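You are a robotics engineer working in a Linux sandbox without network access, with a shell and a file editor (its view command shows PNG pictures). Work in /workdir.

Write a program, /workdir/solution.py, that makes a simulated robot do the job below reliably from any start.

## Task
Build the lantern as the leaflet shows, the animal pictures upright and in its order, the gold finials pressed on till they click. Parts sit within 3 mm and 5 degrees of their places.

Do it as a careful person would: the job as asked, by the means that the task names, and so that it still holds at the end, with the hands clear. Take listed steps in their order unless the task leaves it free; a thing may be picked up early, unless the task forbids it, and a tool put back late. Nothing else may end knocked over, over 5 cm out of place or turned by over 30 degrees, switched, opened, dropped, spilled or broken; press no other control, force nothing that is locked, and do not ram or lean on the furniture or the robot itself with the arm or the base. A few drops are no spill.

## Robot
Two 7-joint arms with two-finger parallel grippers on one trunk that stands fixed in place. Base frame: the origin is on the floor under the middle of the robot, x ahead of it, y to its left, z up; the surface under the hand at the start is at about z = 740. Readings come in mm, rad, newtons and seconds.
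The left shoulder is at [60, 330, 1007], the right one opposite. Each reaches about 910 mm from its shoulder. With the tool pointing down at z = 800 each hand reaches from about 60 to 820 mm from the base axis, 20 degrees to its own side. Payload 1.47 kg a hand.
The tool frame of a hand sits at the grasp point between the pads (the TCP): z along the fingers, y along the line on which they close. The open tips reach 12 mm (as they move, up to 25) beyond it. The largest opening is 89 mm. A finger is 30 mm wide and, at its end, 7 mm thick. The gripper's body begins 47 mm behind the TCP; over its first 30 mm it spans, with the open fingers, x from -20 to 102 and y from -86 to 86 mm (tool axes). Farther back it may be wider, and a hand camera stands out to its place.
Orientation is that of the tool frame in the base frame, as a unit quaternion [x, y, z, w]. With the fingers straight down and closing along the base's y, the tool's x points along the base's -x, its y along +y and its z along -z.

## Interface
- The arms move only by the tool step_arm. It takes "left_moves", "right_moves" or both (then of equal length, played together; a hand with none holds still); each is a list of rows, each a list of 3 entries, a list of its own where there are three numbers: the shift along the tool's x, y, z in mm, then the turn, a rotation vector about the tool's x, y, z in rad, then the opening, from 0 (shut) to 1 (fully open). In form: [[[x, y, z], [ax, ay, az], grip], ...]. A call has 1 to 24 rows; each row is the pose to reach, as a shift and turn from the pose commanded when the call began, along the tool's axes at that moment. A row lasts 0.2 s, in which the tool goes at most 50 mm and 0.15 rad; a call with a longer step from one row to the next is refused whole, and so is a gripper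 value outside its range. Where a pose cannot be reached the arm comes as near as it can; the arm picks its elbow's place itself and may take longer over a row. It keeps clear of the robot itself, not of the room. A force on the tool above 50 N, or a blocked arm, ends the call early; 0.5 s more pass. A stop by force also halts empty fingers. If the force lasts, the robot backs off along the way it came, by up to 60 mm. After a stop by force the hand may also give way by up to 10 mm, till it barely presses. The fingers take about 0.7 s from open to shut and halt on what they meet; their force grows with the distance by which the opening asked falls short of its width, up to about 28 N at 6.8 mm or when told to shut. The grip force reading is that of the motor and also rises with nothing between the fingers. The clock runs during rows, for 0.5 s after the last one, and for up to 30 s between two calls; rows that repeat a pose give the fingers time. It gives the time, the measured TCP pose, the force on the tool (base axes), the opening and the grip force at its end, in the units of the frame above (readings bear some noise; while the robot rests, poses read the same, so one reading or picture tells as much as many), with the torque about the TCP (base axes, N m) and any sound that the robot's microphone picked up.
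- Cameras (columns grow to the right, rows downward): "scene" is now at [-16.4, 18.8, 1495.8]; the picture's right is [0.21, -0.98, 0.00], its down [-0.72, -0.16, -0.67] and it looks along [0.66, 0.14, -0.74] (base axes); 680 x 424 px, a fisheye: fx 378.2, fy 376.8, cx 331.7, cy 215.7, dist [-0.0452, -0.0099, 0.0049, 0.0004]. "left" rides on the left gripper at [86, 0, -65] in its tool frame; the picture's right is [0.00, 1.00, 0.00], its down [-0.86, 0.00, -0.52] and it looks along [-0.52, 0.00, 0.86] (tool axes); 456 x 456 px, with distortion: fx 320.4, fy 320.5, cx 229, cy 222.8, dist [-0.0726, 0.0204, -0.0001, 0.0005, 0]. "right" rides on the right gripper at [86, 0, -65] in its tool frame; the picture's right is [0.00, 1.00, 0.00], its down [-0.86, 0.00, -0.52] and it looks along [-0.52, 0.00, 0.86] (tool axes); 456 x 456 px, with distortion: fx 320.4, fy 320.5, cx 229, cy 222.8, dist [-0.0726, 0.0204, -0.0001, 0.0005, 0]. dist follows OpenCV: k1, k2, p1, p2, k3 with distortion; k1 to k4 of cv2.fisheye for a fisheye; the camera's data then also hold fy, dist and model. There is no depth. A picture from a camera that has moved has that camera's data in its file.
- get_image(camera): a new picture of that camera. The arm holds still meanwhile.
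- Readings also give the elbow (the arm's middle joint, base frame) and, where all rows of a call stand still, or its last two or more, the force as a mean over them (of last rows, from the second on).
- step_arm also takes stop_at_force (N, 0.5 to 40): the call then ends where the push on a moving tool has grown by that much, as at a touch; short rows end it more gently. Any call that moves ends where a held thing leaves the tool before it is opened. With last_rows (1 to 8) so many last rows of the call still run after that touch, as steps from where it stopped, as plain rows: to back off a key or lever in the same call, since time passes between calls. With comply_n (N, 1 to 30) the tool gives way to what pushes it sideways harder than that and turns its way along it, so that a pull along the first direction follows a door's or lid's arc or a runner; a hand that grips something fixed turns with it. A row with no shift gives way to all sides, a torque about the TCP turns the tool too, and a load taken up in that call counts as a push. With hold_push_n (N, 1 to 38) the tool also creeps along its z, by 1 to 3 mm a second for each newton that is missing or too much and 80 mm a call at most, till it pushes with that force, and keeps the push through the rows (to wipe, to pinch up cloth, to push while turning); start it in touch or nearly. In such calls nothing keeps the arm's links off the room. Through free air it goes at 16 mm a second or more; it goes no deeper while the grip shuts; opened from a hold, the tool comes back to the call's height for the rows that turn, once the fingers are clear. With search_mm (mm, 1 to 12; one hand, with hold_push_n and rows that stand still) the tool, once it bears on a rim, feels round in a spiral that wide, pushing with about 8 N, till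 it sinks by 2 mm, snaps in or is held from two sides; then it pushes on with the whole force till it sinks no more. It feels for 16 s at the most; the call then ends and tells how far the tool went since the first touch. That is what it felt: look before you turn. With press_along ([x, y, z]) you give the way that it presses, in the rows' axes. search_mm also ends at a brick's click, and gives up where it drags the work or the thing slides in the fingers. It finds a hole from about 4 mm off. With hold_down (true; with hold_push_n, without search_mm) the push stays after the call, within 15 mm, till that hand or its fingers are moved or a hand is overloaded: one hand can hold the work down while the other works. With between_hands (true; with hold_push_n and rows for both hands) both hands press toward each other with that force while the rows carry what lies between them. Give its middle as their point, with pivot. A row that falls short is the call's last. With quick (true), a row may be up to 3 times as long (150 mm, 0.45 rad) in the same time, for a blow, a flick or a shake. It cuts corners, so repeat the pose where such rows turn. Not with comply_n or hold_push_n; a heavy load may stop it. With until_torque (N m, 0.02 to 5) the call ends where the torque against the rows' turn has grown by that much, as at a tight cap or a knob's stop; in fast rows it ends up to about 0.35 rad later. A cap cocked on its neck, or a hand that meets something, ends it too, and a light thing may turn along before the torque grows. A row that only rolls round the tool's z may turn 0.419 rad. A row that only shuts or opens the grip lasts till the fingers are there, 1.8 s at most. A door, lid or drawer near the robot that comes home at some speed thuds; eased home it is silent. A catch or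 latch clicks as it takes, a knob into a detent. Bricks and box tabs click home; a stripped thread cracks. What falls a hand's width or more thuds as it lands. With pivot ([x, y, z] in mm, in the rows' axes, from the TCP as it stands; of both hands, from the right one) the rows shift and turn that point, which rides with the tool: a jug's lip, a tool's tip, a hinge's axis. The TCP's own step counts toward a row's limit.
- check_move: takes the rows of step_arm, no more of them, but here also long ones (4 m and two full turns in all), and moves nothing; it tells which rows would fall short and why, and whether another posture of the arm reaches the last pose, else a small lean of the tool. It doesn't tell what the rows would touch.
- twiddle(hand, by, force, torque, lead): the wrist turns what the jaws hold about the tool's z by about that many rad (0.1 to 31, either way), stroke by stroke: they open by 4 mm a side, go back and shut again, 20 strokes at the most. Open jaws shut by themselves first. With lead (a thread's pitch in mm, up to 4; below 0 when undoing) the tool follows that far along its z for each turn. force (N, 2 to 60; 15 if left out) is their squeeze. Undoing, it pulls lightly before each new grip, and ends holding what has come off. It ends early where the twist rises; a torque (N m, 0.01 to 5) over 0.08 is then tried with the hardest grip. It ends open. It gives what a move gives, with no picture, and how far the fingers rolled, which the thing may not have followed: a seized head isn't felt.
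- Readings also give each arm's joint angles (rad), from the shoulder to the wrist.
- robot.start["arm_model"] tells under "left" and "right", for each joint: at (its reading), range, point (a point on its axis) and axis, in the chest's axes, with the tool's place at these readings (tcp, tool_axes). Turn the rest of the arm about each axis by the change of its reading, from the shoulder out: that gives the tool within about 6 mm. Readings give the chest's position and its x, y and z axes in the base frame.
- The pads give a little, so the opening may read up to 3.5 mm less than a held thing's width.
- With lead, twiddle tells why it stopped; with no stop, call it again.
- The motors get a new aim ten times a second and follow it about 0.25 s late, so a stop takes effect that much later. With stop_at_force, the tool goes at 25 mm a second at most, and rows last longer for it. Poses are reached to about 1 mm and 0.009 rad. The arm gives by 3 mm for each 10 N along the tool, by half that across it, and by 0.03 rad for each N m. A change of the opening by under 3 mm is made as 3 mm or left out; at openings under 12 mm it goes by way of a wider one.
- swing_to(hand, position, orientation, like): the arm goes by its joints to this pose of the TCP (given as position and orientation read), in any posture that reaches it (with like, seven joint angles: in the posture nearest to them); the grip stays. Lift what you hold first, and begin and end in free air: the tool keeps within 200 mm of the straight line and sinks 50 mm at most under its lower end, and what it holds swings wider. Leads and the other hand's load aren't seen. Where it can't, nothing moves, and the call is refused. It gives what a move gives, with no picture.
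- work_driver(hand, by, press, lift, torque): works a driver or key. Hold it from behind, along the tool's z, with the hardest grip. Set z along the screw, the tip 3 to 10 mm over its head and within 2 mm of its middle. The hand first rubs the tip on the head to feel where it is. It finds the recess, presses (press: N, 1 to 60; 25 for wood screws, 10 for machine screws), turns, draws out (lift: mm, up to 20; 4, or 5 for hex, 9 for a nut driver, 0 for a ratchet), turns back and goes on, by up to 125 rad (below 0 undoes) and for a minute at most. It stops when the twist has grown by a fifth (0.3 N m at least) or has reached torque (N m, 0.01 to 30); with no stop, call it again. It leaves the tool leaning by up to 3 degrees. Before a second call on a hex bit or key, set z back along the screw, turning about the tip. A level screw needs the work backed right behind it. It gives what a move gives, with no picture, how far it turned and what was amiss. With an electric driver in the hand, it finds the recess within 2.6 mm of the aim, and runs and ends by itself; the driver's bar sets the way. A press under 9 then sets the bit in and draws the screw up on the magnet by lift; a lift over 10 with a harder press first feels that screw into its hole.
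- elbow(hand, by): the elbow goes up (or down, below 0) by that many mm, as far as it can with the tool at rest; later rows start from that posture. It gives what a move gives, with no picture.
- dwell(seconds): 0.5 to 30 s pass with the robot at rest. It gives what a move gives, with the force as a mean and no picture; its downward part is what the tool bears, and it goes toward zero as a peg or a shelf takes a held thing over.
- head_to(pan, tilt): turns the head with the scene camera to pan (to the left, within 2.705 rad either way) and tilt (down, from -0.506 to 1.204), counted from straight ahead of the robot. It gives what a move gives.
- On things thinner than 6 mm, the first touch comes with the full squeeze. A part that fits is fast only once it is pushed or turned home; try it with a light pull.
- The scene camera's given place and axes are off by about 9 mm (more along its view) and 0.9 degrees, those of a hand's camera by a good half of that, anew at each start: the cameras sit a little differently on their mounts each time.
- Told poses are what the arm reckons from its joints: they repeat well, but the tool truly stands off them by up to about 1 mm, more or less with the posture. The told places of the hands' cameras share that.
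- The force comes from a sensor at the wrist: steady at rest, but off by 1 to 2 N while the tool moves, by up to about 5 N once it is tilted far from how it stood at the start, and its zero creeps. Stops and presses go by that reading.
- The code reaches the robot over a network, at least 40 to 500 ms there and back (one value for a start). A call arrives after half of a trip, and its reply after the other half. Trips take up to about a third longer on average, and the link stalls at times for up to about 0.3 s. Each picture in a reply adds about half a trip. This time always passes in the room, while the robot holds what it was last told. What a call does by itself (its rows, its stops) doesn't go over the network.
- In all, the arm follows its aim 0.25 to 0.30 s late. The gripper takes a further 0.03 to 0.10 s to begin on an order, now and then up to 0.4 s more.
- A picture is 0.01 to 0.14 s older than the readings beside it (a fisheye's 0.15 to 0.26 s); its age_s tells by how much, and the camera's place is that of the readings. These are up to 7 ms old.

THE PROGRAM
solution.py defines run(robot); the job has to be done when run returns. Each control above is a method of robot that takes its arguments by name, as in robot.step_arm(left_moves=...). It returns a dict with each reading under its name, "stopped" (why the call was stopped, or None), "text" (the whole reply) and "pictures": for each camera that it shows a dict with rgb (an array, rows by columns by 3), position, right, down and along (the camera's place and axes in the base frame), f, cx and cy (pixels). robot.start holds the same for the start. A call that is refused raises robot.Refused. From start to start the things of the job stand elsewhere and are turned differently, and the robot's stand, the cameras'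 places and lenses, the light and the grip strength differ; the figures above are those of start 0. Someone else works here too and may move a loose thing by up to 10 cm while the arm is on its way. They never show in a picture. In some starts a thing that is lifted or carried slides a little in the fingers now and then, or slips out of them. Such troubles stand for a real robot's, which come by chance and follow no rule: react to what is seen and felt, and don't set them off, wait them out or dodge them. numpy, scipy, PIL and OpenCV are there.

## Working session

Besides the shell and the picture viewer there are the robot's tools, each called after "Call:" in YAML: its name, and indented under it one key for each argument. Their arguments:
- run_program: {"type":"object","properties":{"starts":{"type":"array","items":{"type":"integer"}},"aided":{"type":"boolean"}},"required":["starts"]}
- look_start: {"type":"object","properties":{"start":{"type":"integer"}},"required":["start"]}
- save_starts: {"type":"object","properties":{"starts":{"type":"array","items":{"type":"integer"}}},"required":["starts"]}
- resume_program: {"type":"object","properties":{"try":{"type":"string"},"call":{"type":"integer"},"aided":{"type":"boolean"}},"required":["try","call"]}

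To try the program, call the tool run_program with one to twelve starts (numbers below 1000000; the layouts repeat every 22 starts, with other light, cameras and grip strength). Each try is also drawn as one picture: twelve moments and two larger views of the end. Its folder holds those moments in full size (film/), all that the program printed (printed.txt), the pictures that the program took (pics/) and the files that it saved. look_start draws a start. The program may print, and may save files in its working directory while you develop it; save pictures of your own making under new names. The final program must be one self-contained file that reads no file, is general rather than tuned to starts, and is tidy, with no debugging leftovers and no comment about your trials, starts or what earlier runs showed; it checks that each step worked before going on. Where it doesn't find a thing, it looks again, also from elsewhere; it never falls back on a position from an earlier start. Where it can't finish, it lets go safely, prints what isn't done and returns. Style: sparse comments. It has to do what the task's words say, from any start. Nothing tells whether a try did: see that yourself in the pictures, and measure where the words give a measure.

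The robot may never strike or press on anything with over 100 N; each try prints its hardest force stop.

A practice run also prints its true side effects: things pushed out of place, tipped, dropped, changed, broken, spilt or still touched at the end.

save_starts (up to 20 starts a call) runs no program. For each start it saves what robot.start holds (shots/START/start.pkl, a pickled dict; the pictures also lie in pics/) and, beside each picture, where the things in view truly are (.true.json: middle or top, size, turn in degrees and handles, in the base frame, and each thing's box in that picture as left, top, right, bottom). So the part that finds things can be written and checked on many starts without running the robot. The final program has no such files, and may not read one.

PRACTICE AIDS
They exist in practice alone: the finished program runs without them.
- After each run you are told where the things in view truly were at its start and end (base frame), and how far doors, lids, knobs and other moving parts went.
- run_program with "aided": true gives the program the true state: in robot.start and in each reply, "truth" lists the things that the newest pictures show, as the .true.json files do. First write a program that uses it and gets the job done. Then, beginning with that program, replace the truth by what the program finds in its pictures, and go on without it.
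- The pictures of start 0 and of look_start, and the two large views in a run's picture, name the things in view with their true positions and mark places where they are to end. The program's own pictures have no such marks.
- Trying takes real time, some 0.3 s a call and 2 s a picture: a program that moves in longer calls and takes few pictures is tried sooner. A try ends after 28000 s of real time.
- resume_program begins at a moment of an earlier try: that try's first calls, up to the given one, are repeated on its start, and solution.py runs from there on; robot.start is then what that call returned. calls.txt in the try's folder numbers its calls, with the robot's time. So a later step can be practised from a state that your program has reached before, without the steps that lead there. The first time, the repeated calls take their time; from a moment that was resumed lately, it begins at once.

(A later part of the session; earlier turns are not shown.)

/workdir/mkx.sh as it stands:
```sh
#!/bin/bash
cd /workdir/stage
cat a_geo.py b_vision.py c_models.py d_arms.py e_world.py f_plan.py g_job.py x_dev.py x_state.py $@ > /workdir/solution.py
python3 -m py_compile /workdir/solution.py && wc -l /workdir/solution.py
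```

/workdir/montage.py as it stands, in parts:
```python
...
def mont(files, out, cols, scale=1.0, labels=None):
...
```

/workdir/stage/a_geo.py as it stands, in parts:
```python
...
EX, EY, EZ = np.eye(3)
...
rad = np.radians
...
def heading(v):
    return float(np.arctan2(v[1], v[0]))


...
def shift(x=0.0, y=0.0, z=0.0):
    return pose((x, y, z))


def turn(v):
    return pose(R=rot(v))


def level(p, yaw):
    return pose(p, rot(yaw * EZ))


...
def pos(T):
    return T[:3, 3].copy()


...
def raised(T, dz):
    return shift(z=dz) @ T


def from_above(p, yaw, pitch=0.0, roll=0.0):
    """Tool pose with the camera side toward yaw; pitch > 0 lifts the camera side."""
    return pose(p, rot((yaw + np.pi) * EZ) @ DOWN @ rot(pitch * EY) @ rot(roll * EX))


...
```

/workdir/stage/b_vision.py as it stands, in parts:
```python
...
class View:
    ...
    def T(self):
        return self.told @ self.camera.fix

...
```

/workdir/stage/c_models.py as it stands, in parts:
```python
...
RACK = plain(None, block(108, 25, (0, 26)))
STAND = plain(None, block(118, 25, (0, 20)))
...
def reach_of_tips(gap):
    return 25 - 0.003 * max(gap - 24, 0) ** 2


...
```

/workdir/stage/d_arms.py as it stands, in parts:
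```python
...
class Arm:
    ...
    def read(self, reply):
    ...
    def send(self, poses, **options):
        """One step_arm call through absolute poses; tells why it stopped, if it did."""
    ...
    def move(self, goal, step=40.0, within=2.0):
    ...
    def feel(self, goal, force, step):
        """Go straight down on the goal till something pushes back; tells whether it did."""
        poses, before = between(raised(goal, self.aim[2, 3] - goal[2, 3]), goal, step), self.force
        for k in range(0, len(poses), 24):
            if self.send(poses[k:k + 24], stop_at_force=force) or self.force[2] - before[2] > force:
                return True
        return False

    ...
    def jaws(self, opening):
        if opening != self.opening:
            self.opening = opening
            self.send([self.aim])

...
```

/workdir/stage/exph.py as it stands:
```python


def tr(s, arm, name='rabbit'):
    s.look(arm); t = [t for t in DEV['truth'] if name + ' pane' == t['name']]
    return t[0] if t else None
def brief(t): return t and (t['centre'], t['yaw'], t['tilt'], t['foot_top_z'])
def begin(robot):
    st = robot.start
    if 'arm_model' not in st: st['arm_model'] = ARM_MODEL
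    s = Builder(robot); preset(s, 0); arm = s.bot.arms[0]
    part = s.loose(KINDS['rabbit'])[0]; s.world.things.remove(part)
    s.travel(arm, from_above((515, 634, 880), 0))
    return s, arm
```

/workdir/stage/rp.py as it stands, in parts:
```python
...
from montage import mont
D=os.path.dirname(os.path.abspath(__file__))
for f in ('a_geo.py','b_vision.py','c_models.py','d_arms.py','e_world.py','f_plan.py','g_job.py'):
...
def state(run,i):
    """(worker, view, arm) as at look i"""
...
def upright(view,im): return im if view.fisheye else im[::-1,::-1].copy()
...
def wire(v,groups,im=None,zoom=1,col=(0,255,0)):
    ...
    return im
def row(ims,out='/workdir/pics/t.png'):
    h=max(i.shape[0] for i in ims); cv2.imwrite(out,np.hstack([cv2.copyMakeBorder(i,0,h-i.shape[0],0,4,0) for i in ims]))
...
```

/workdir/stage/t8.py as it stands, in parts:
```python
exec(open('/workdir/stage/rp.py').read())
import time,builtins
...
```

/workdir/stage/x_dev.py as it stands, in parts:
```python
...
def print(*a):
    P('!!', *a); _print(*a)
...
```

```bash
cd /workdir && sed -n '25,45p' runs/044_start0/calls.txt; cat > stage/exp7.py <<'E'
def _run(robot):
    s, arm = begin(robot); t = tr(s, arm); print(brief(t))
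    stand = [x for x in s.world.things if x.shape is STAND][0].T
    W = stand @ shift(-55, -25 * np.sign(stand[0, 1]), 0); W = level(pos(W), heading(stand[:3, 1] * np.sign(stand[0, 1])))
    gap, L = 24, 94
    def tool(a, over, phi, out=0, dz=0):
        a = rad(a)
        return W @ shift(over - (L + out) * np.cos(a), 0, dz + (L + out) * np.sin(a)) @ turn(-rad(phi) * EY) @ from_above((0, 0, 0), rad(-90)) @ shift(0, gap / 2 + 7, -reach_of_tips(gap))
    arm.jaws(gap); T = tool(0, -12, -3)
    arm.move(raised(T, 40)); arm.feel(raised(T, -5), 3, 1.3); dz = arm.at[2, 3] - T[2, 3] + 0.4; print('dz', dz)
    arm.send([tool(0, o, -3, 0, dz) for o in (-12, -9, -6, -3, 0, 2, 3)])
    print('at wall', arm.force, brief(tr(s, arm)))
    def at(a, out=0): return tool(a, np.interp(a, (0, 3, 30, 60), (3, 6, 11, 13)), np.interp(a, (0, 20, 80), (-3, 0, 45)), out, dz * np.cos(rad(a)))
    for rng in (np.arange(0.5, 12, 1), np.arange(13, 40, 2), np.arange(41, 70, 2), np.arange(71, 81, 1)):
        st = arm.send([at(a) for a in rng], stop_at_force=25)
        print('on', rng[-1], st, arm.force, brief(tr(s, arm)))
    for out in (3, 6, 9):
        arm.send([at(80, out)] * 2, stop_at_force=25); print('out', out, arm.force, brief(tr(s, arm)))
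E
./mkx.sh exph.py exp7.py
```

```text
25 49.2 s swing_to
26 50.4 s dwell
27 50.6 s get_image
28 52.8 s swing_to
29 54.1 s step_arm
30 55.3 s dwell
31 55.5 s get_image
32 56.9 s dwell
33 57.0 s get_image
34 60.7 s step_arm
35 66.3 s step_arm
36 68.2 s step_arm
37 71.0 s step_arm
38 73.3 s step_arm
39 74.5 s dwell
40 74.7 s get_image
41 76.0 s step_arm
42 77.9 s step_arm
43 84.3 s step_arm
44 86.9 s step_arm
45 91.5 s step_arm
2021 /workdir/solution.py
```

Call:
resume_program:
  try: "044_start0"
  call: 40
  aided: true

```text
start 0: the program ran to its end; ended at 123 s after 31 calls; force stops 0; side effects: none; picture: runs/045_start0/film.png
truly, at the start (base frame, mm): electric candle middle [666.0, 199.0, 778.0], turned 113.0 degrees; grooved post middle [693.0, 441.0, 828.0], turned -85.0 degrees; grooved post middle [698.0, 391.0, 828.0], turned -85.0 degrees; grooved post middle [702.0, 341.0, 828.0], turned -85.0 degrees; grooved post middle [707.0, 292.0, 828.0], turned -85.0 degrees; rabbit pane middle [625.0, 685.0, 794.0], turned -79.0 degrees; fret rail middle [475.0, -93.0, 751.0], turned 3.0 degrees; dog pane middle [648.0, 567.0, 794.0], turned -79.0 degrees; fret rail middle [477.0, -202.0, 751.0], turned 171.0 degrees; cat pane middle [605.0, -45.0, 794.0], turned -93.0 degrees; fret rail middle [617.0, -308.0, 751.0], turned 125.0 degrees; bear pane middle [599.0, -165.0, 794.0], turned -93.0 degrees; fret rail middle [493.0, -8.0, 751.0], turned 175.0 degrees; top frame middle [483.0, 436.0, 761.0], turned -99.0 degrees; lantern roof middle [396.0, 673.0, 770.0], turned 4.0 degrees; gold finial middle [413.0, 271.0, 749.0], turned -57.0 degrees
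truly, at the end (base frame, mm): electric candle middle [666.0, 199.0, 778.0], turned 113.0 degrees; grooved post middle [693.0, 441.0, 828.0], turned -85.0 degrees; grooved post middle [698.0, 391.0, 828.0], turned -85.0 degrees; grooved post middle [702.0, 341.0, 828.0], turned -85.0 degrees; grooved post middle [707.0, 292.0, 828.0], turned -85.0 degrees; rabbit pane middle [555.0, 667.0, 741.0], turned -168.0 degrees; fret rail middle [475.0, -93.0, 751.0], turned 3.0 degrees; dog pane middle [648.0, 567.0, 794.0], turned -79.0 degrees; fret rail middle [477.0, -202.0, 751.0], turned 171.0 degrees; cat pane middle [605.0, -45.0, 794.0], turned -93.0 degrees; fret rail middle [617.0, -308.0, 751.0], turned 125.0 degrees; bear pane middle [599.0, -165.0, 794.0], turned -93.0 degrees; fret rail middle [493.0, -8.0, 751.0], turned 175.0 degrees; top frame middle [483.0, 436.0, 761.0], turned -99.0 degrees; lantern roof middle [396.0, 673.0, 770.0], turned 4.0 degrees; gold finial middle [413.0, 271.0, 749.0], turned -57.0 degrees
([547.0, 665.0, 741.0], -168.0, 90, [740.0, 743.0])
dz 0.9398784625197095
at wall [0.2 0.1 0.2] ([555.0, 667.0, 741.0], -168.0, 90, [740.0, 743.0])
on 11.5 None [-0.1  0.3 -0.1] ([555.0, 667.0, 741.0], -168.0, 90, [740.0, 743.0])
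on 39 None [-0.2  0.  -0.5] ([555.0, 667.0, 741.0], -168.0, 90, [740.0, 743.0])
on 69 None [-1.3 -0.5 -0.3] ([555.0, 667.0, 741.0], -168.0, 90, [740.0, 743.0])
on 80 None [-1.2 -0.6 -0.8] ([555.0, 667.0, 741.0], -168.0, 90, [740.0, 743.0])
out 3 [-0.9 -0.6 -0.7] ([555.0, 667.0, 741.0], -168.0, 90, [740.0, 743.0])
out 6 [-1.1 -0.5 -0.8] ([555.0, 667.0, 741.0], -168.0, 90, [740.0, 743.0])
out 9 [-1.  -0.8 -0.9] ([555.0, 667.0, 741.0], -168.0, 90, [740.0, 743.0])
```

```bash
cd /workdir/stage && python3 - <<'E'
exec(open('/workdir/stage/rp.py').read().replace('__file__','"/workdir/stage/rp.py"'))
ims=[]
for run,i in (('043_start0',2),('043_start0',3),('039_start6604',38),('039_start6604',39)):
    w,v,a=state(run,i)
    g=[(t.shape.blocks,t.T) for t in w.world.things if t.shape in (STAND,RACK)]
    im=wire(v,g,zoom=2); ims.append(upright(v,im))
mont(ims,'/workdir/pics/t.png',2)
E
```

```text
(no output)
```

View /workdir/pics/t.png

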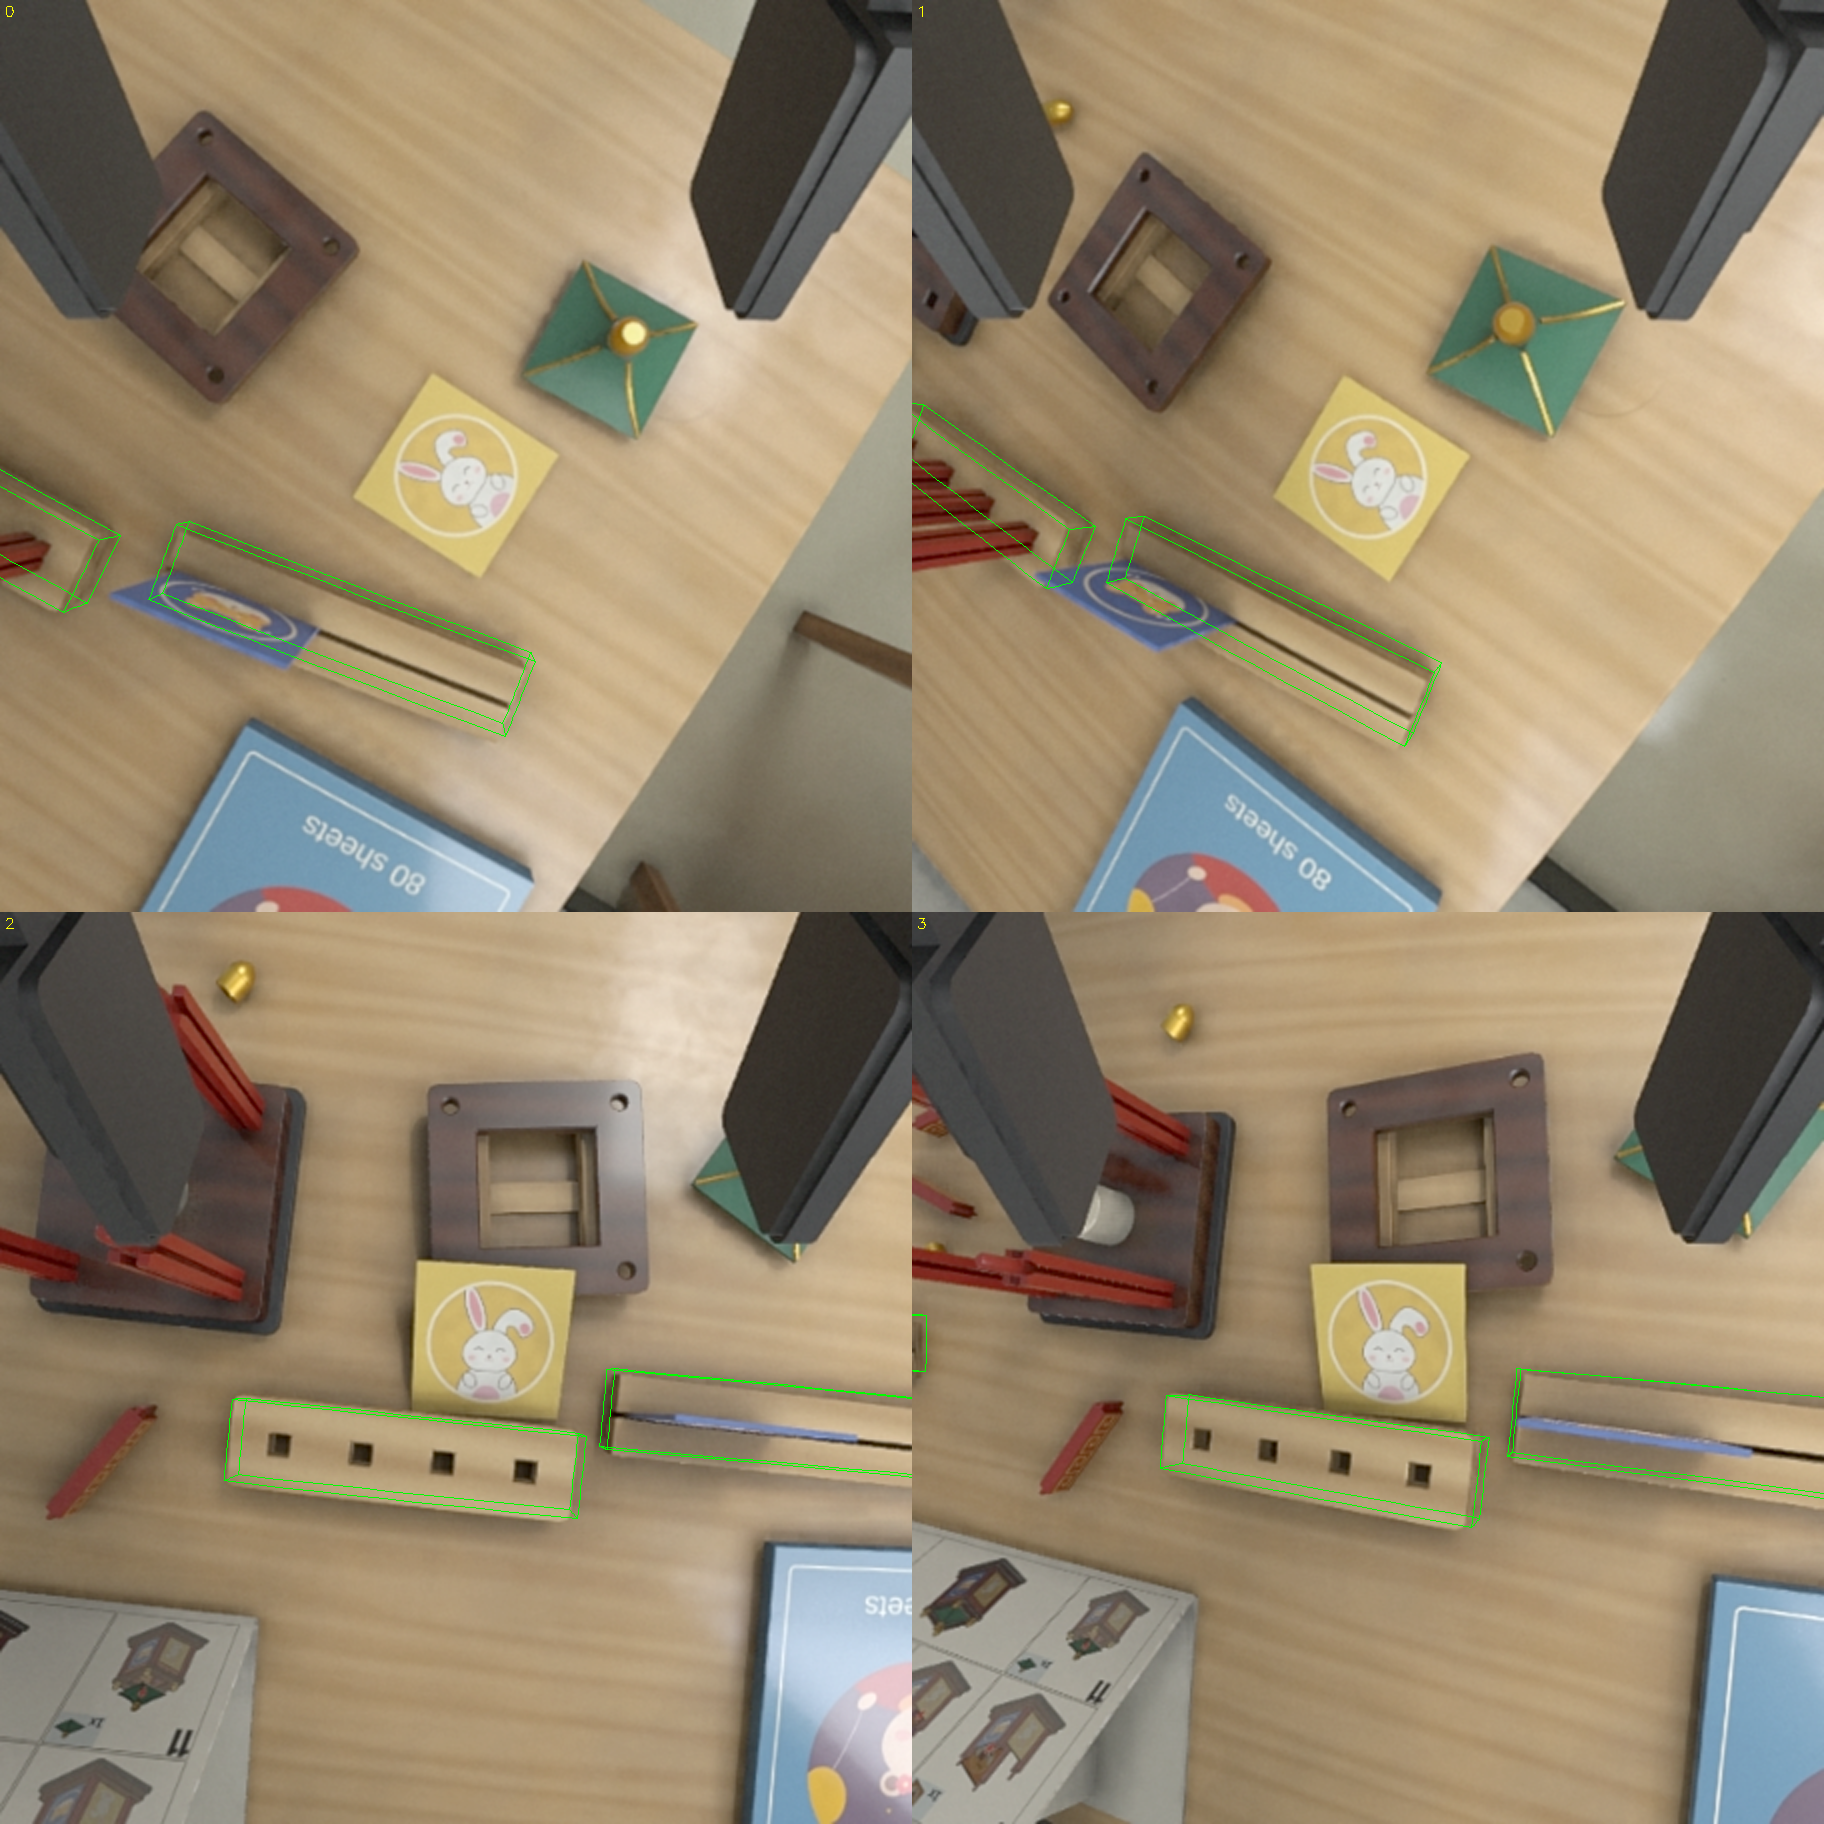

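```bash
cd /workdir && python3 - <<'E'
s=open('stage/exp7.py').read()
s=s.replace("    gap, L = 24, 94\n","    gap, L = 24, 94; W = W @ shift(5)\n").replace("(-12, -9, -6, -3, 0, 2, 3)","(-17, -12, -9, -6, -3, 0, 2, 3)").replace("T = tool(0, -12, -3)","T = tool(0, -17, -3)")
s=s.replace("print('at wall', arm.force, brief(tr(s, arm)))","print('at wall', arm.force, brief(tr(s, arm)), brief(tr(s, arm, 'dog')))")
open('stage/exp7.py','w').write(s)
E
./mkx.sh exph.py exp7.py
```

```text
2021 /workdir/solution.py
```

Call:
resume_program:
  try: "044_start0"
  call: 40
  aided: true

```text
start 0: the program ran to its end; ended at 124 s after 33 calls; force stops 0; side effects: none; picture: runs/046_start0/film.png
truly, at the start (base frame, mm): electric candle middle [666.0, 199.0, 778.0], turned 113.0 degrees; grooved post middle [693.0, 441.0, 828.0], turned -85.0 degrees; grooved post middle [698.0, 391.0, 828.0], turned -85.0 degrees; grooved post middle [702.0, 341.0, 828.0], turned -85.0 degrees; grooved post middle [707.0, 292.0, 828.0], turned -85.0 degrees; rabbit pane middle [625.0, 685.0, 794.0], turned -79.0 degrees; fret rail middle [475.0, -93.0, 751.0], turned 3.0 degrees; dog pane middle [648.0, 567.0, 794.0], turned -79.0 degrees; fret rail middle [477.0, -202.0, 751.0], turned 171.0 degrees; cat pane middle [605.0, -45.0, 794.0], turned -93.0 degrees; fret rail middle [617.0, -308.0, 751.0], turned 125.0 degrees; bear pane middle [599.0, -165.0, 794.0], turned -93.0 degrees; fret rail middle [493.0, -8.0, 751.0], turned 175.0 degrees; top frame middle [483.0, 436.0, 761.0], turned -99.0 degrees; lantern roof middle [396.0, 673.0, 770.0], turned 4.0 degrees; gold finial middle [413.0, 271.0, 749.0], turned -57.0 degrees
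truly, at the end (base frame, mm): electric candle middle [666.0, 199.0, 778.0], turned 113.0 degrees; grooved post middle [693.0, 441.0, 828.0], turned -85.0 degrees; grooved post middle [698.0, 391.0, 828.0], turned -85.0 degrees; grooved post middle [702.0, 341.0, 828.0], turned -85.0 degrees; grooved post middle [707.0, 292.0, 828.0], turned -85.0 degrees; rabbit pane middle [561.0, 667.0, 741.0], turned -168.0 degrees; fret rail middle [475.0, -93.0, 751.0], turned 3.0 degrees; dog pane middle [651.0, 567.0, 794.0], turned -80.0 degrees; fret rail middle [477.0, -202.0, 751.0], turned 171.0 degrees; cat pane middle [605.0, -45.0, 794.0], turned -93.0 degrees; fret rail middle [617.0, -308.0, 751.0], turned 125.0 degrees; bear pane middle [599.0, -165.0, 794.0], turned -93.0 degrees; fret rail middle [493.0, -8.0, 751.0], turned 175.0 degrees; top frame middle [483.0, 436.0, 761.0], turned -99.0 degrees; lantern roof middle [396.0, 673.0, 770.0], turned 4.0 degrees; gold finial middle [413.0, 271.0, 749.0], turned -57.0 degrees
([547.0, 665.0, 741.0], -168.0, 90, [740.0, 743.0])
dz 0.8398784625196868
at wall [-1.2  0.4  0. ] ([559.0, 668.0, 742.0], -169.0, 90, [740.0, 743.0]) ([649.0, 567.0, 794.0], -80.0, 3, [746.0, 842.0])
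on 11.5 None [-0.4  0.3  0.2] ([561.0, 667.0, 741.0], -168.0, 90, [740.0, 743.0])
on 39 None [-0.6  0.1 -0.4] ([561.0, 667.0, 741.0], -168.0, 90, [740.0, 743.0])
on 69 None [-0.7 -0.5 -0.6] ([561.0, 667.0, 741.0], -168.0, 90, [740.0, 743.0])
on 80 None [-1.2 -0.7 -0.5] ([561.0, 667.0, 741.0], -168.0, 90, [740.0, 743.0])
out 3 [-1.4 -0.1 -0.9] ([561.0, 667.0, 741.0], -168.0, 90, [740.0, 743.0])
out 6 [-0.8 -0.3 -0.9] ([561.0, 667.0, 741.0], -168.0, 90, [740.0, 743.0])
out 9 [-0.5 -0.7 -0.9] ([561.0, 667.0, 741.0], -168.0, 90, [740.0, 743.0])
```

```bash
cd /workdir && cat > stage/exp7.py <<'E'
def _run(robot):
    s, arm = begin(robot); t = tr(s, arm); print(brief(t))
    stand = [x for x in s.world.things if x.shape is STAND][0].T
    W = stand @ shift(-55, -25 * np.sign(stand[0, 1]), 0); W = level(pos(W), heading(stand[:3, 1] * np.sign(stand[0, 1])))
    gap, L = 20, 94; W = W @ shift(5)
    def tool(a, over, phi, out=0, dz=0):
        a = rad(a)
        return W @ shift(over - (L + out) * np.cos(a), 0, dz + (L + out) * np.sin(a)) @ turn(-rad(phi) * EY) @ from_above((0, 0, 0), rad(-90)) @ shift(0, -gap / 2, -reach_of_tips(gap))
    arm.jaws(gap); h = 7 * np.sin(rad(10)); T = tool(0, -17, 10, 0, h)
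    arm.move(raised(T, 40)); arm.feel(raised(T, -5), 3, 1.3); dz = arm.at[2, 3] - T[2, 3] + 0.2; print('dz', dz)
    arm.send([tool(0, o, 10, 0, dz + h) for o in (-17, -12, -9, -6, -3, 0, 2)])
    print('at wall', arm.force, brief(tr(s, arm)), brief(tr(s, arm, 'dog')))
    def at(a, out=0): return raised(tool(a, np.interp(a, (0, 3, 30, 60), (2, 5, 11, 13)), np.interp(a, (0, 20, 70, 100), (10, 10, 0, -12)), out + np.interp(a, (50, 75), (0, -1.5)), h * np.cos(rad(a))), dz - 0.2)
    for rng in (np.arange(0.5, 12, 1), np.arange(13, 40, 2), np.arange(41, 70, 2), np.arange(71, 90, 2), np.arange(91, 101, 1)):
        st = arm.send([at(a) for a in rng], stop_at_force=25)
        t = tr(s, arm); print('on', rng[-1], st, arm.force, brief(t))
        if t['tilt'] > 88: break
    for out in (3, 8):
        arm.send([at(100, out)] * 2, stop_at_force=25); print('out', out, arm.force, brief(tr(s, arm)))
E
./mkx.sh exph.py exp7.py
```

```text
2022 /workdir/solution.py
```

Call:
resume_program:
  try: "044_start0"
  call: 40
  aided: true

```text
start 0: the program ran to its end; ended at 102 s after 16 calls; force stops 0; side effects: none; picture: runs/047_start0/film.png
truly, at the start (base frame, mm): electric candle middle [666.0, 199.0, 778.0], turned 113.0 degrees; grooved post middle [693.0, 441.0, 828.0], turned -85.0 degrees; grooved post middle [698.0, 391.0, 828.0], turned -85.0 degrees; grooved post middle [702.0, 341.0, 828.0], turned -85.0 degrees; grooved post middle [707.0, 292.0, 828.0], turned -85.0 degrees; rabbit pane middle [625.0, 685.0, 794.0], turned -79.0 degrees; fret rail middle [475.0, -93.0, 751.0], turned 3.0 degrees; dog pane middle [648.0, 567.0, 794.0], turned -79.0 degrees; fret rail middle [477.0, -202.0, 751.0], turned 171.0 degrees;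 cat pane middle [605.0, -45.0, 794.0], turned -93.0 degrees; fret rail middle [617.0, -308.0, 751.0], turned 125.0 degrees; bear pane middle [599.0, -165.0, 794.0], turned -93.0 degrees; fret rail middle [493.0, -8.0, 751.0], turned 175.0 degrees; top frame middle [483.0, 436.0, 761.0], turned -99.0 degrees; lantern roof middle [396.0, 673.0, 770.0], turned 4.0 degrees; gold finial middle [413.0, 271.0, 749.0], turned -57.0 degrees
truly, at the end (base frame, mm): electric candle middle [666.0, 199.0, 778.0], turned 113.0 degrees; grooved post middle [693.0, 441.0, 828.0], turned -85.0 degrees; grooved post middle [698.0, 391.0, 828.0], turned -85.0 degrees; grooved post middle [702.0, 341.0, 828.0], turned -85.0 degrees; grooved post middle [707.0, 292.0, 828.0], turned -85.0 degrees; rabbit pane middle [563.0, 667.0, 741.0], turned -170.0 degrees; fret rail middle [475.0, -93.0, 751.0], turned 3.0 degrees; dog pane middle [652.0, 567.0, 794.0], turned -80.0 degrees; fret rail middle [477.0, -202.0, 751.0], turned 171.0 degrees; cat pane middle [605.0, -45.0, 794.0], turned -93.0 degrees; fret rail middle [617.0, -308.0, 751.0], turned 125.0 degrees; bear pane middle [599.0, -165.0, 794.0], turned -93.0 degrees; fret rail middle [493.0, -8.0, 751.0], turned 175.0 degrees; top frame middle [483.0, 436.0, 761.0], turned -99.0 degrees; lantern roof middle [396.0, 673.0, 770.0], turned 4.0 degrees; gold finial middle [413.0, 271.0, 749.0], turned -57.0 degrees
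([547.0, 665.0, 741.0], -168.0, 90, [740.0, 743.0])
dz 0.5277871543568835
at wall [-1.1  0.5  0.2] ([557.0, 667.0, 741.0], -169.0, 90, [740.0, 743.0]) ([648.0, 567.0, 794.0], -79.0, 3, [746.0, 842.0])
on 11.5 None [-0.5  0.2 -0.3] ([564.0, 667.0, 751.0], -169.0, 90, [740.0, 761.0])
EXCEPTION
```

```bash
cd /workdir && tail -12 runs/047_start0/log.txt | cut -c1-250
```

```text
         ~~~~^^^^^^^^^^^^
  File "solution.py", line 2022, in _run
    arm.send([at(100, out)] * 2, stop_at_force=25); print('out', out, arm.force, brief(tr(s, arm)))
    ~~~~~~~~^^^^^^^^^^^^^^^^^^^^^^^^^^^^^^^^^^^^^^
  File "solution.py", line 857, in send
    stopped = self.bot.call('step_arm', **{self.name + '_moves': rows}, **options)['stopped']
              ~~~~~~~~~~~~~^^^^^^^^^^^^^^^^^^^^^^^^^^^^^^^^^^^^^^^^^^^^^^^^^^^^^^^
  File "solution.py", line 926, in call
    raise Refusal('%s was refused: %s' % (name, refusal)) from None
<run_path>.Refusal: step_arm was refused: row 1 steps farther than a row can; nothing moved

END real 26 calls 16
```

```bash
cd /workdir && grep -n '!!' runs/047_start0/log.txt | cut -c1-250; cat runs/047_start0/printed.txt
```

```text
3:!! ([547.0, 665.0, 741.0], -168.0, 90, [740.0, 743.0])
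8:!! dz 0.5277871543568835
12:!! at wall [-1.1  0.5  0.2] ([557.0, 667.0, 741.0], -169.0, 90, [740.0, 743.0]) ([648.0, 567.0, 794.0], -79.0, 3, [746.0, 842.0])
15:!! on 11.5 None [-0.5  0.2 -0.3] ([564.0, 667.0, 751.0], -169.0, 90, [740.0, 761.0])
([547.0, 665.0, 741.0], -168.0, 90, [740.0, 743.0])
dz 0.5277871543568835
at wall [-1.1  0.5  0.2] ([557.0, 667.0, 741.0], -169.0, 90, [740.0, 743.0]) ([648.0, 567.0, 794.0], -79.0, 3, [746.0, 842.0])
on 11.5 None [-0.5  0.2 -0.3] ([564.0, 667.0, 751.0], -169.0, 90, [740.0, 761.0])
EXCEPTION
```

```bash
cd /workdir && sed -i "s/if t\['tilt'\] > 88: break/if t['foot_top_z'][1] < 745: return/" stage/exp7.py && ./mkx.sh exph.py exp7.py
```

```text
2022 /workdir/solution.py
```

Call:
resume_program:
  try: "044_start0"
  call: 40
  aided: true

```text
start 0: the program ran to its end; ended at 107 s after 18 calls; force stops 0; side effects: none; picture: runs/048_start0/film.png
truly, at the start (base frame, mm): electric candle middle [666.0, 199.0, 778.0], turned 113.0 degrees; grooved post middle [693.0, 441.0, 828.0], turned -85.0 degrees; grooved post middle [698.0, 391.0, 828.0], turned -85.0 degrees; grooved post middle [702.0, 341.0, 828.0], turned -85.0 degrees; grooved post middle [707.0, 292.0, 828.0], turned -85.0 degrees; rabbit pane middle [625.0, 685.0, 794.0], turned -79.0 degrees; fret rail middle [475.0, -93.0, 751.0], turned 3.0 degrees; dog pane middle [648.0, 567.0, 794.0], turned -79.0 degrees; fret rail middle [477.0, -202.0, 751.0], turned 171.0 degrees; cat pane middle [605.0, -45.0, 794.0], turned -93.0 degrees; fret rail middle [617.0, -308.0, 751.0], turned 125.0 degrees; bear pane middle [599.0, -165.0, 794.0], turned -93.0 degrees; fret rail middle [493.0, -8.0, 751.0], turned 175.0 degrees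; top frame middle [483.0, 436.0, 761.0], turned -99.0 degrees; lantern roof middle [396.0, 673.0, 770.0], turned 4.0 degrees; gold finial middle [413.0, 271.0, 749.0], turned -57.0 degrees
truly, at the end (base frame, mm): electric candle middle [666.0, 199.0, 778.0], turned 113.0 degrees; grooved post middle [693.0, 441.0, 828.0], turned -85.0 degrees; grooved post middle [698.0, 391.0, 828.0], turned -85.0 degrees; grooved post middle [702.0, 341.0, 828.0], turned -85.0 degrees; grooved post middle [707.0, 292.0, 828.0], turned -85.0 degrees; rabbit pane middle [563.0, 669.0, 741.0], turned -170.0 degrees; fret rail middle [475.0, -93.0, 751.0], turned 3.0 degrees; dog pane middle [651.0, 567.0, 794.0], turned -81.0 degrees; fret rail middle [477.0, -202.0, 751.0], turned 171.0 degrees; cat pane middle [605.0, -45.0, 794.0], turned -93.0 degrees; fret rail middle [617.0, -308.0, 751.0], turned 125.0 degrees; bear pane middle [599.0, -165.0, 794.0], turned -93.0 degrees; fret rail middle [493.0, -8.0, 751.0], turned 175.0 degrees; top frame middle [483.0, 436.0, 761.0], turned -99.0 degrees; lantern roof middle [396.0, 673.0, 770.0], turned 4.0 degrees; gold finial middle [413.0, 271.0, 749.0], turned -57.0 degrees
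([547.0, 665.0, 741.0], -168.0, 90, [740.0, 743.0])
dz 0.4277871543568608
at wall [-1.   0.3  0.2] ([557.0, 667.0, 741.0], -168.0, 90, [740.0, 743.0]) ([648.0, 567.0, 794.0], -79.0, 3, [746.0, 842.0])
on 11.5 None [-0.9  0.3 -0.1] ([564.0, 669.0, 751.0], -170.0, 90, [740.0, 761.0])
on 39 None [-0.2  0.1  0. ] ([563.0, 669.0, 741.0], -170.0, 90, [740.0, 743.0])
```

```bash
cd /workdir && python3 - <<'E'
s=open('stage/exp7.py').read()
a=s.index('    for rng in'); b=s.index('    for out in')
s=s[:a]+'''    st = arm.send([at(a) for a in (1, 2, 4, 6, 9, 12, 16, 20, 25, 30, 35, 40, 45, 50, 55, 60, 66, 72, 78, 84, 90, 94, 98, 100)], stop_at_force=25)
    t = tr(s, arm); print('on', st, arm.force, brief(t))
'''+s[b:]
s=s.replace("(0, 3, 30, 60), (2, 5, 11, 13)","(0, 3, 30, 60), (2, 5, 13, 18)")
open('stage/exp7.py','w').write(s)
E
./mkx.sh exph.py exp7.py
```

```text
2020 /workdir/solution.py
```

Call:
resume_program:
  try: "044_start0"
  call: 40
  aided: true

```text
start 0: the program ran to its end; ended at 112 s after 21 calls; force stops 0; side effects: none; picture: runs/049_start0/film.png
truly, at the start (base frame, mm): electric candle middle [666.0, 199.0, 778.0], turned 113.0 degrees; grooved post middle [693.0, 441.0, 828.0], turned -85.0 degrees; grooved post middle [698.0, 391.0, 828.0], turned -85.0 degrees; grooved post middle [702.0, 341.0, 828.0], turned -85.0 degrees; grooved post middle [707.0, 292.0, 828.0], turned -85.0 degrees; rabbit pane middle [625.0, 685.0, 794.0], turned -79.0 degrees; fret rail middle [475.0, -93.0, 751.0], turned 3.0 degrees; dog pane middle [648.0, 567.0, 794.0], turned -79.0 degrees; fret rail middle [477.0, -202.0, 751.0], turned 171.0 degrees; cat pane middle [605.0, -45.0, 794.0], turned -93.0 degrees; fret rail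 middle [617.0, -308.0, 751.0], turned 125.0 degrees; bear pane middle [599.0, -165.0, 794.0], turned -93.0 degrees; fret rail middle [493.0, -8.0, 751.0], turned 175.0 degrees; top frame middle [483.0, 436.0, 761.0], turned -99.0 degrees; lantern roof middle [396.0, 673.0, 770.0], turned 4.0 degrees; gold finial middle [413.0, 271.0, 749.0], turned -57.0 degrees
truly, at the end (base frame, mm): electric candle middle [666.0, 199.0, 778.0], turned 113.0 degrees; grooved post middle [693.0, 441.0, 828.0], turned -85.0 degrees; grooved post middle [698.0, 391.0, 828.0], turned -85.0 degrees; grooved post middle [702.0, 341.0, 828.0], turned -85.0 degrees; grooved post middle [707.0, 292.0, 828.0], turned -85.0 degrees; rabbit pane middle [568.0, 670.0, 741.0], turned -170.0 degrees; fret rail middle [475.0, -93.0, 751.0], turned 3.0 degrees; dog pane middle [654.0, 567.0, 794.0], turned -83.0 degrees; fret rail middle [477.0, -202.0, 751.0], turned 171.0 degrees; cat pane middle [605.0, -45.0, 794.0], turned -93.0 degrees; fret rail middle [617.0, -308.0, 751.0], turned 125.0 degrees; bear pane middle [599.0, -165.0, 794.0], turned -93.0 degrees; fret rail middle [493.0, -8.0, 751.0], turned 175.0 degrees; top frame middle [483.0, 436.0, 761.0], turned -99.0 degrees; lantern roof middle [396.0, 673.0, 770.0], turned 4.0 degrees; gold finial middle [413.0, 271.0, 749.0], turned -57.0 degrees
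([547.0, 665.0, 741.0], -168.0, 90, [740.0, 743.0])
dz 0.4277871543568608
at wall [-1.6  0.1  0.3] ([558.0, 667.0, 742.0], -169.0, 90, [740.0, 743.0]) ([648.0, 567.0, 794.0], -79.0, 3, [746.0, 842.0])
on None [0.2 0.2 0.5] ([568.0, 670.0, 741.0], -170.0, 90, [740.0, 743.0])
out 3 [0.2 0.1 0.1] ([568.0, 670.0, 741.0], -170.0, 90, [740.0, 743.0])
out 8 [0.3 0.3 0.1] ([568.0, 670.0, 741.0], -170.0, 90, [740.0, 743.0])
```

```bash
cd /workdir && python3 - <<'E'
s=open('stage/exp7.py').read()
a=s.index('    st = arm.send([at(a)'); b=s.index('    for out in')
s=s[:a]+'''    st = arm.send([at(a) for a in (2, 8, 16, 25, 34, 43, 52, 61, 70, 78, 85, 90, 94, 98, 100)])
    t = tr(s, arm); print('on', st, arm.force, brief(t))
'''+s[b:]
s=s.replace("(0, 3, 30, 60), (2, 5, 13, 18)","(0, 2, 30, 60), (2, 5, 20, 30)")
open('stage/exp7.py','w').write(s)
E
./mkx.sh exph.py exp7.py
```

```text
2020 /workdir/solution.py
```

Call:
resume_program:
  try: "044_start0"
  call: 40
  aided: true

```text
start 0: the program ran to its end; ended at 107 s after 21 calls; force stops 0; side effects: none; picture: runs/050_start0/film.png
truly, at the start (base frame, mm): electric candle middle [666.0, 199.0, 778.0], turned 113.0 degrees; grooved post middle [693.0, 441.0, 828.0], turned -85.0 degrees; grooved post middle [698.0, 391.0, 828.0], turned -85.0 degrees; grooved post middle [702.0, 341.0, 828.0], turned -85.0 degrees; grooved post middle [707.0, 292.0, 828.0], turned -85.0 degrees; rabbit pane middle [625.0, 685.0, 794.0], turned -79.0 degrees; fret rail middle [475.0, -93.0, 751.0], turned 3.0 degrees; dog pane middle [648.0, 567.0, 794.0], turned -79.0 degrees; fret rail middle [477.0, -202.0, 751.0], turned 171.0 degrees; cat pane middle [605.0, -45.0, 794.0], turned -93.0 degrees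; fret rail middle [617.0, -308.0, 751.0], turned 125.0 degrees; bear pane middle [599.0, -165.0, 794.0], turned -93.0 degrees; fret rail middle [493.0, -8.0, 751.0], turned 175.0 degrees; top frame middle [483.0, 436.0, 761.0], turned -99.0 degrees; lantern roof middle [396.0, 673.0, 770.0], turned 4.0 degrees; gold finial middle [413.0, 271.0, 749.0], turned -57.0 degrees
truly, at the end (base frame, mm): electric candle middle [666.0, 199.0, 778.0], turned 113.0 degrees; grooved post middle [693.0, 441.0, 828.0], turned -85.0 degrees; grooved post middle [698.0, 391.0, 828.0], turned -85.0 degrees; grooved post middle [702.0, 341.0, 828.0], turned -85.0 degrees; grooved post middle [707.0, 292.0, 828.0], turned -85.0 degrees; rabbit pane middle [579.0, 674.0, 741.0], turned -173.0 degrees; fret rail middle [475.0, -93.0, 751.0], turned 3.0 degrees; dog pane middle [660.0, 567.0, 794.0], turned -86.0 degrees; fret rail middle [477.0, -202.0, 751.0], turned 171.0 degrees; cat pane middle [605.0, -45.0, 794.0], turned -93.0 degrees; fret rail middle [617.0, -308.0, 751.0], turned 125.0 degrees; bear pane middle [599.0, -165.0, 794.0], turned -93.0 degrees; fret rail middle [493.0, -8.0, 751.0], turned 175.0 degrees; top frame middle [483.0, 436.0, 761.0], turned -99.0 degrees; lantern roof middle [396.0, 673.0, 770.0], turned 4.0 degrees; gold finial middle [413.0, 271.0, 749.0], turned -57.0 degrees
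([547.0, 665.0, 741.0], -168.0, 90, [740.0, 743.0])
dz 0.32778715435695177
at wall [-0.8  0.   0.2] ([557.0, 667.0, 742.0], -169.0, 90, [740.0, 743.0]) ([648.0, 567.0, 794.0], -79.0, 3, [746.0, 842.0])
on None [0.  0.3 0.3] ([579.0, 674.0, 741.0], -173.0, 90, [740.0, 743.0])
out 3 [0.3 0.3 0. ] ([579.0, 674.0, 741.0], -173.0, 90, [740.0, 743.0])
out 8 [0.1 0.3 0.1] ([579.0, 674.0, 741.0], -173.0, 90, [740.0, 743.0])
```

```bash
cd /workdir && cat mk.sh && wc -l stage/*.py && ls runs | tail -20
```

```text
#!/bin/bash
# ./mk.sh [dev]
cd /workdir/stage
cat a_geo.py b_vision.py c_models.py d_arms.py e_world.py f_plan.py g_job.py ${1:+x_dev.py} > /workdir/solution.py
python3 -m py_compile /workdir/solution.py && wc -l /workdir/solution.py
   195 stage/a_geo.py
   352 stage/b_vision.py
   221 stage/c_models.py
   165 stage/d_arms.py
   124 stage/e_world.py
     5 stage/ed.py
    19 stage/embed.py
    27 stage/exp1.py
    25 stage/exp2.py
    35 stage/exp3.py
    27 stage/exp4.py
    46 stage/exp5.py
    17 stage/exp6.py
    17 stage/exp7.py
    13 stage/exph.py
   215 stage/f_plan.py
   578 stage/g_job.py
    72 stage/rp.py
     6 stage/t1.py
    12 stage/t10.py
    12 stage/t11.py
    27 stage/t12.py
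    32 stage/t13.py
    11 stage/t14.py
     8 stage/t15.py
     9 stage/t16.py
    14 stage/t17.py
    14 stage/t18.py
    18 stage/t19.py
     9 stage/t2.py
    15 stage/t20.py
     7 stage/t21.py
    25 stage/t22.py
     7 stage/t23.py
    14 stage/t24.py
    10 stage/t25.py
    14 stage/t26.py
     8 stage/t27.py
    21 stage/t3.py
     7 stage/t4.py
    15 stage/t5.py
    18 stage/t6.py
    27 stage/t7.py
    48 stage/t8.py
    15 stage/t9.py
   129 stage/x_dev.py
    11 stage/x_state.py
  2716 total
039_start6604
039_start6605
039_start6606
039_start6607
039_start6608
039_start6609
039_start6617
039_start6620
039_start6621
040_start0
041_start0
042_start0
043_start0
044_start0
045_start0
046_start0
047_start0
048_start0
049_start0
050_start0
```

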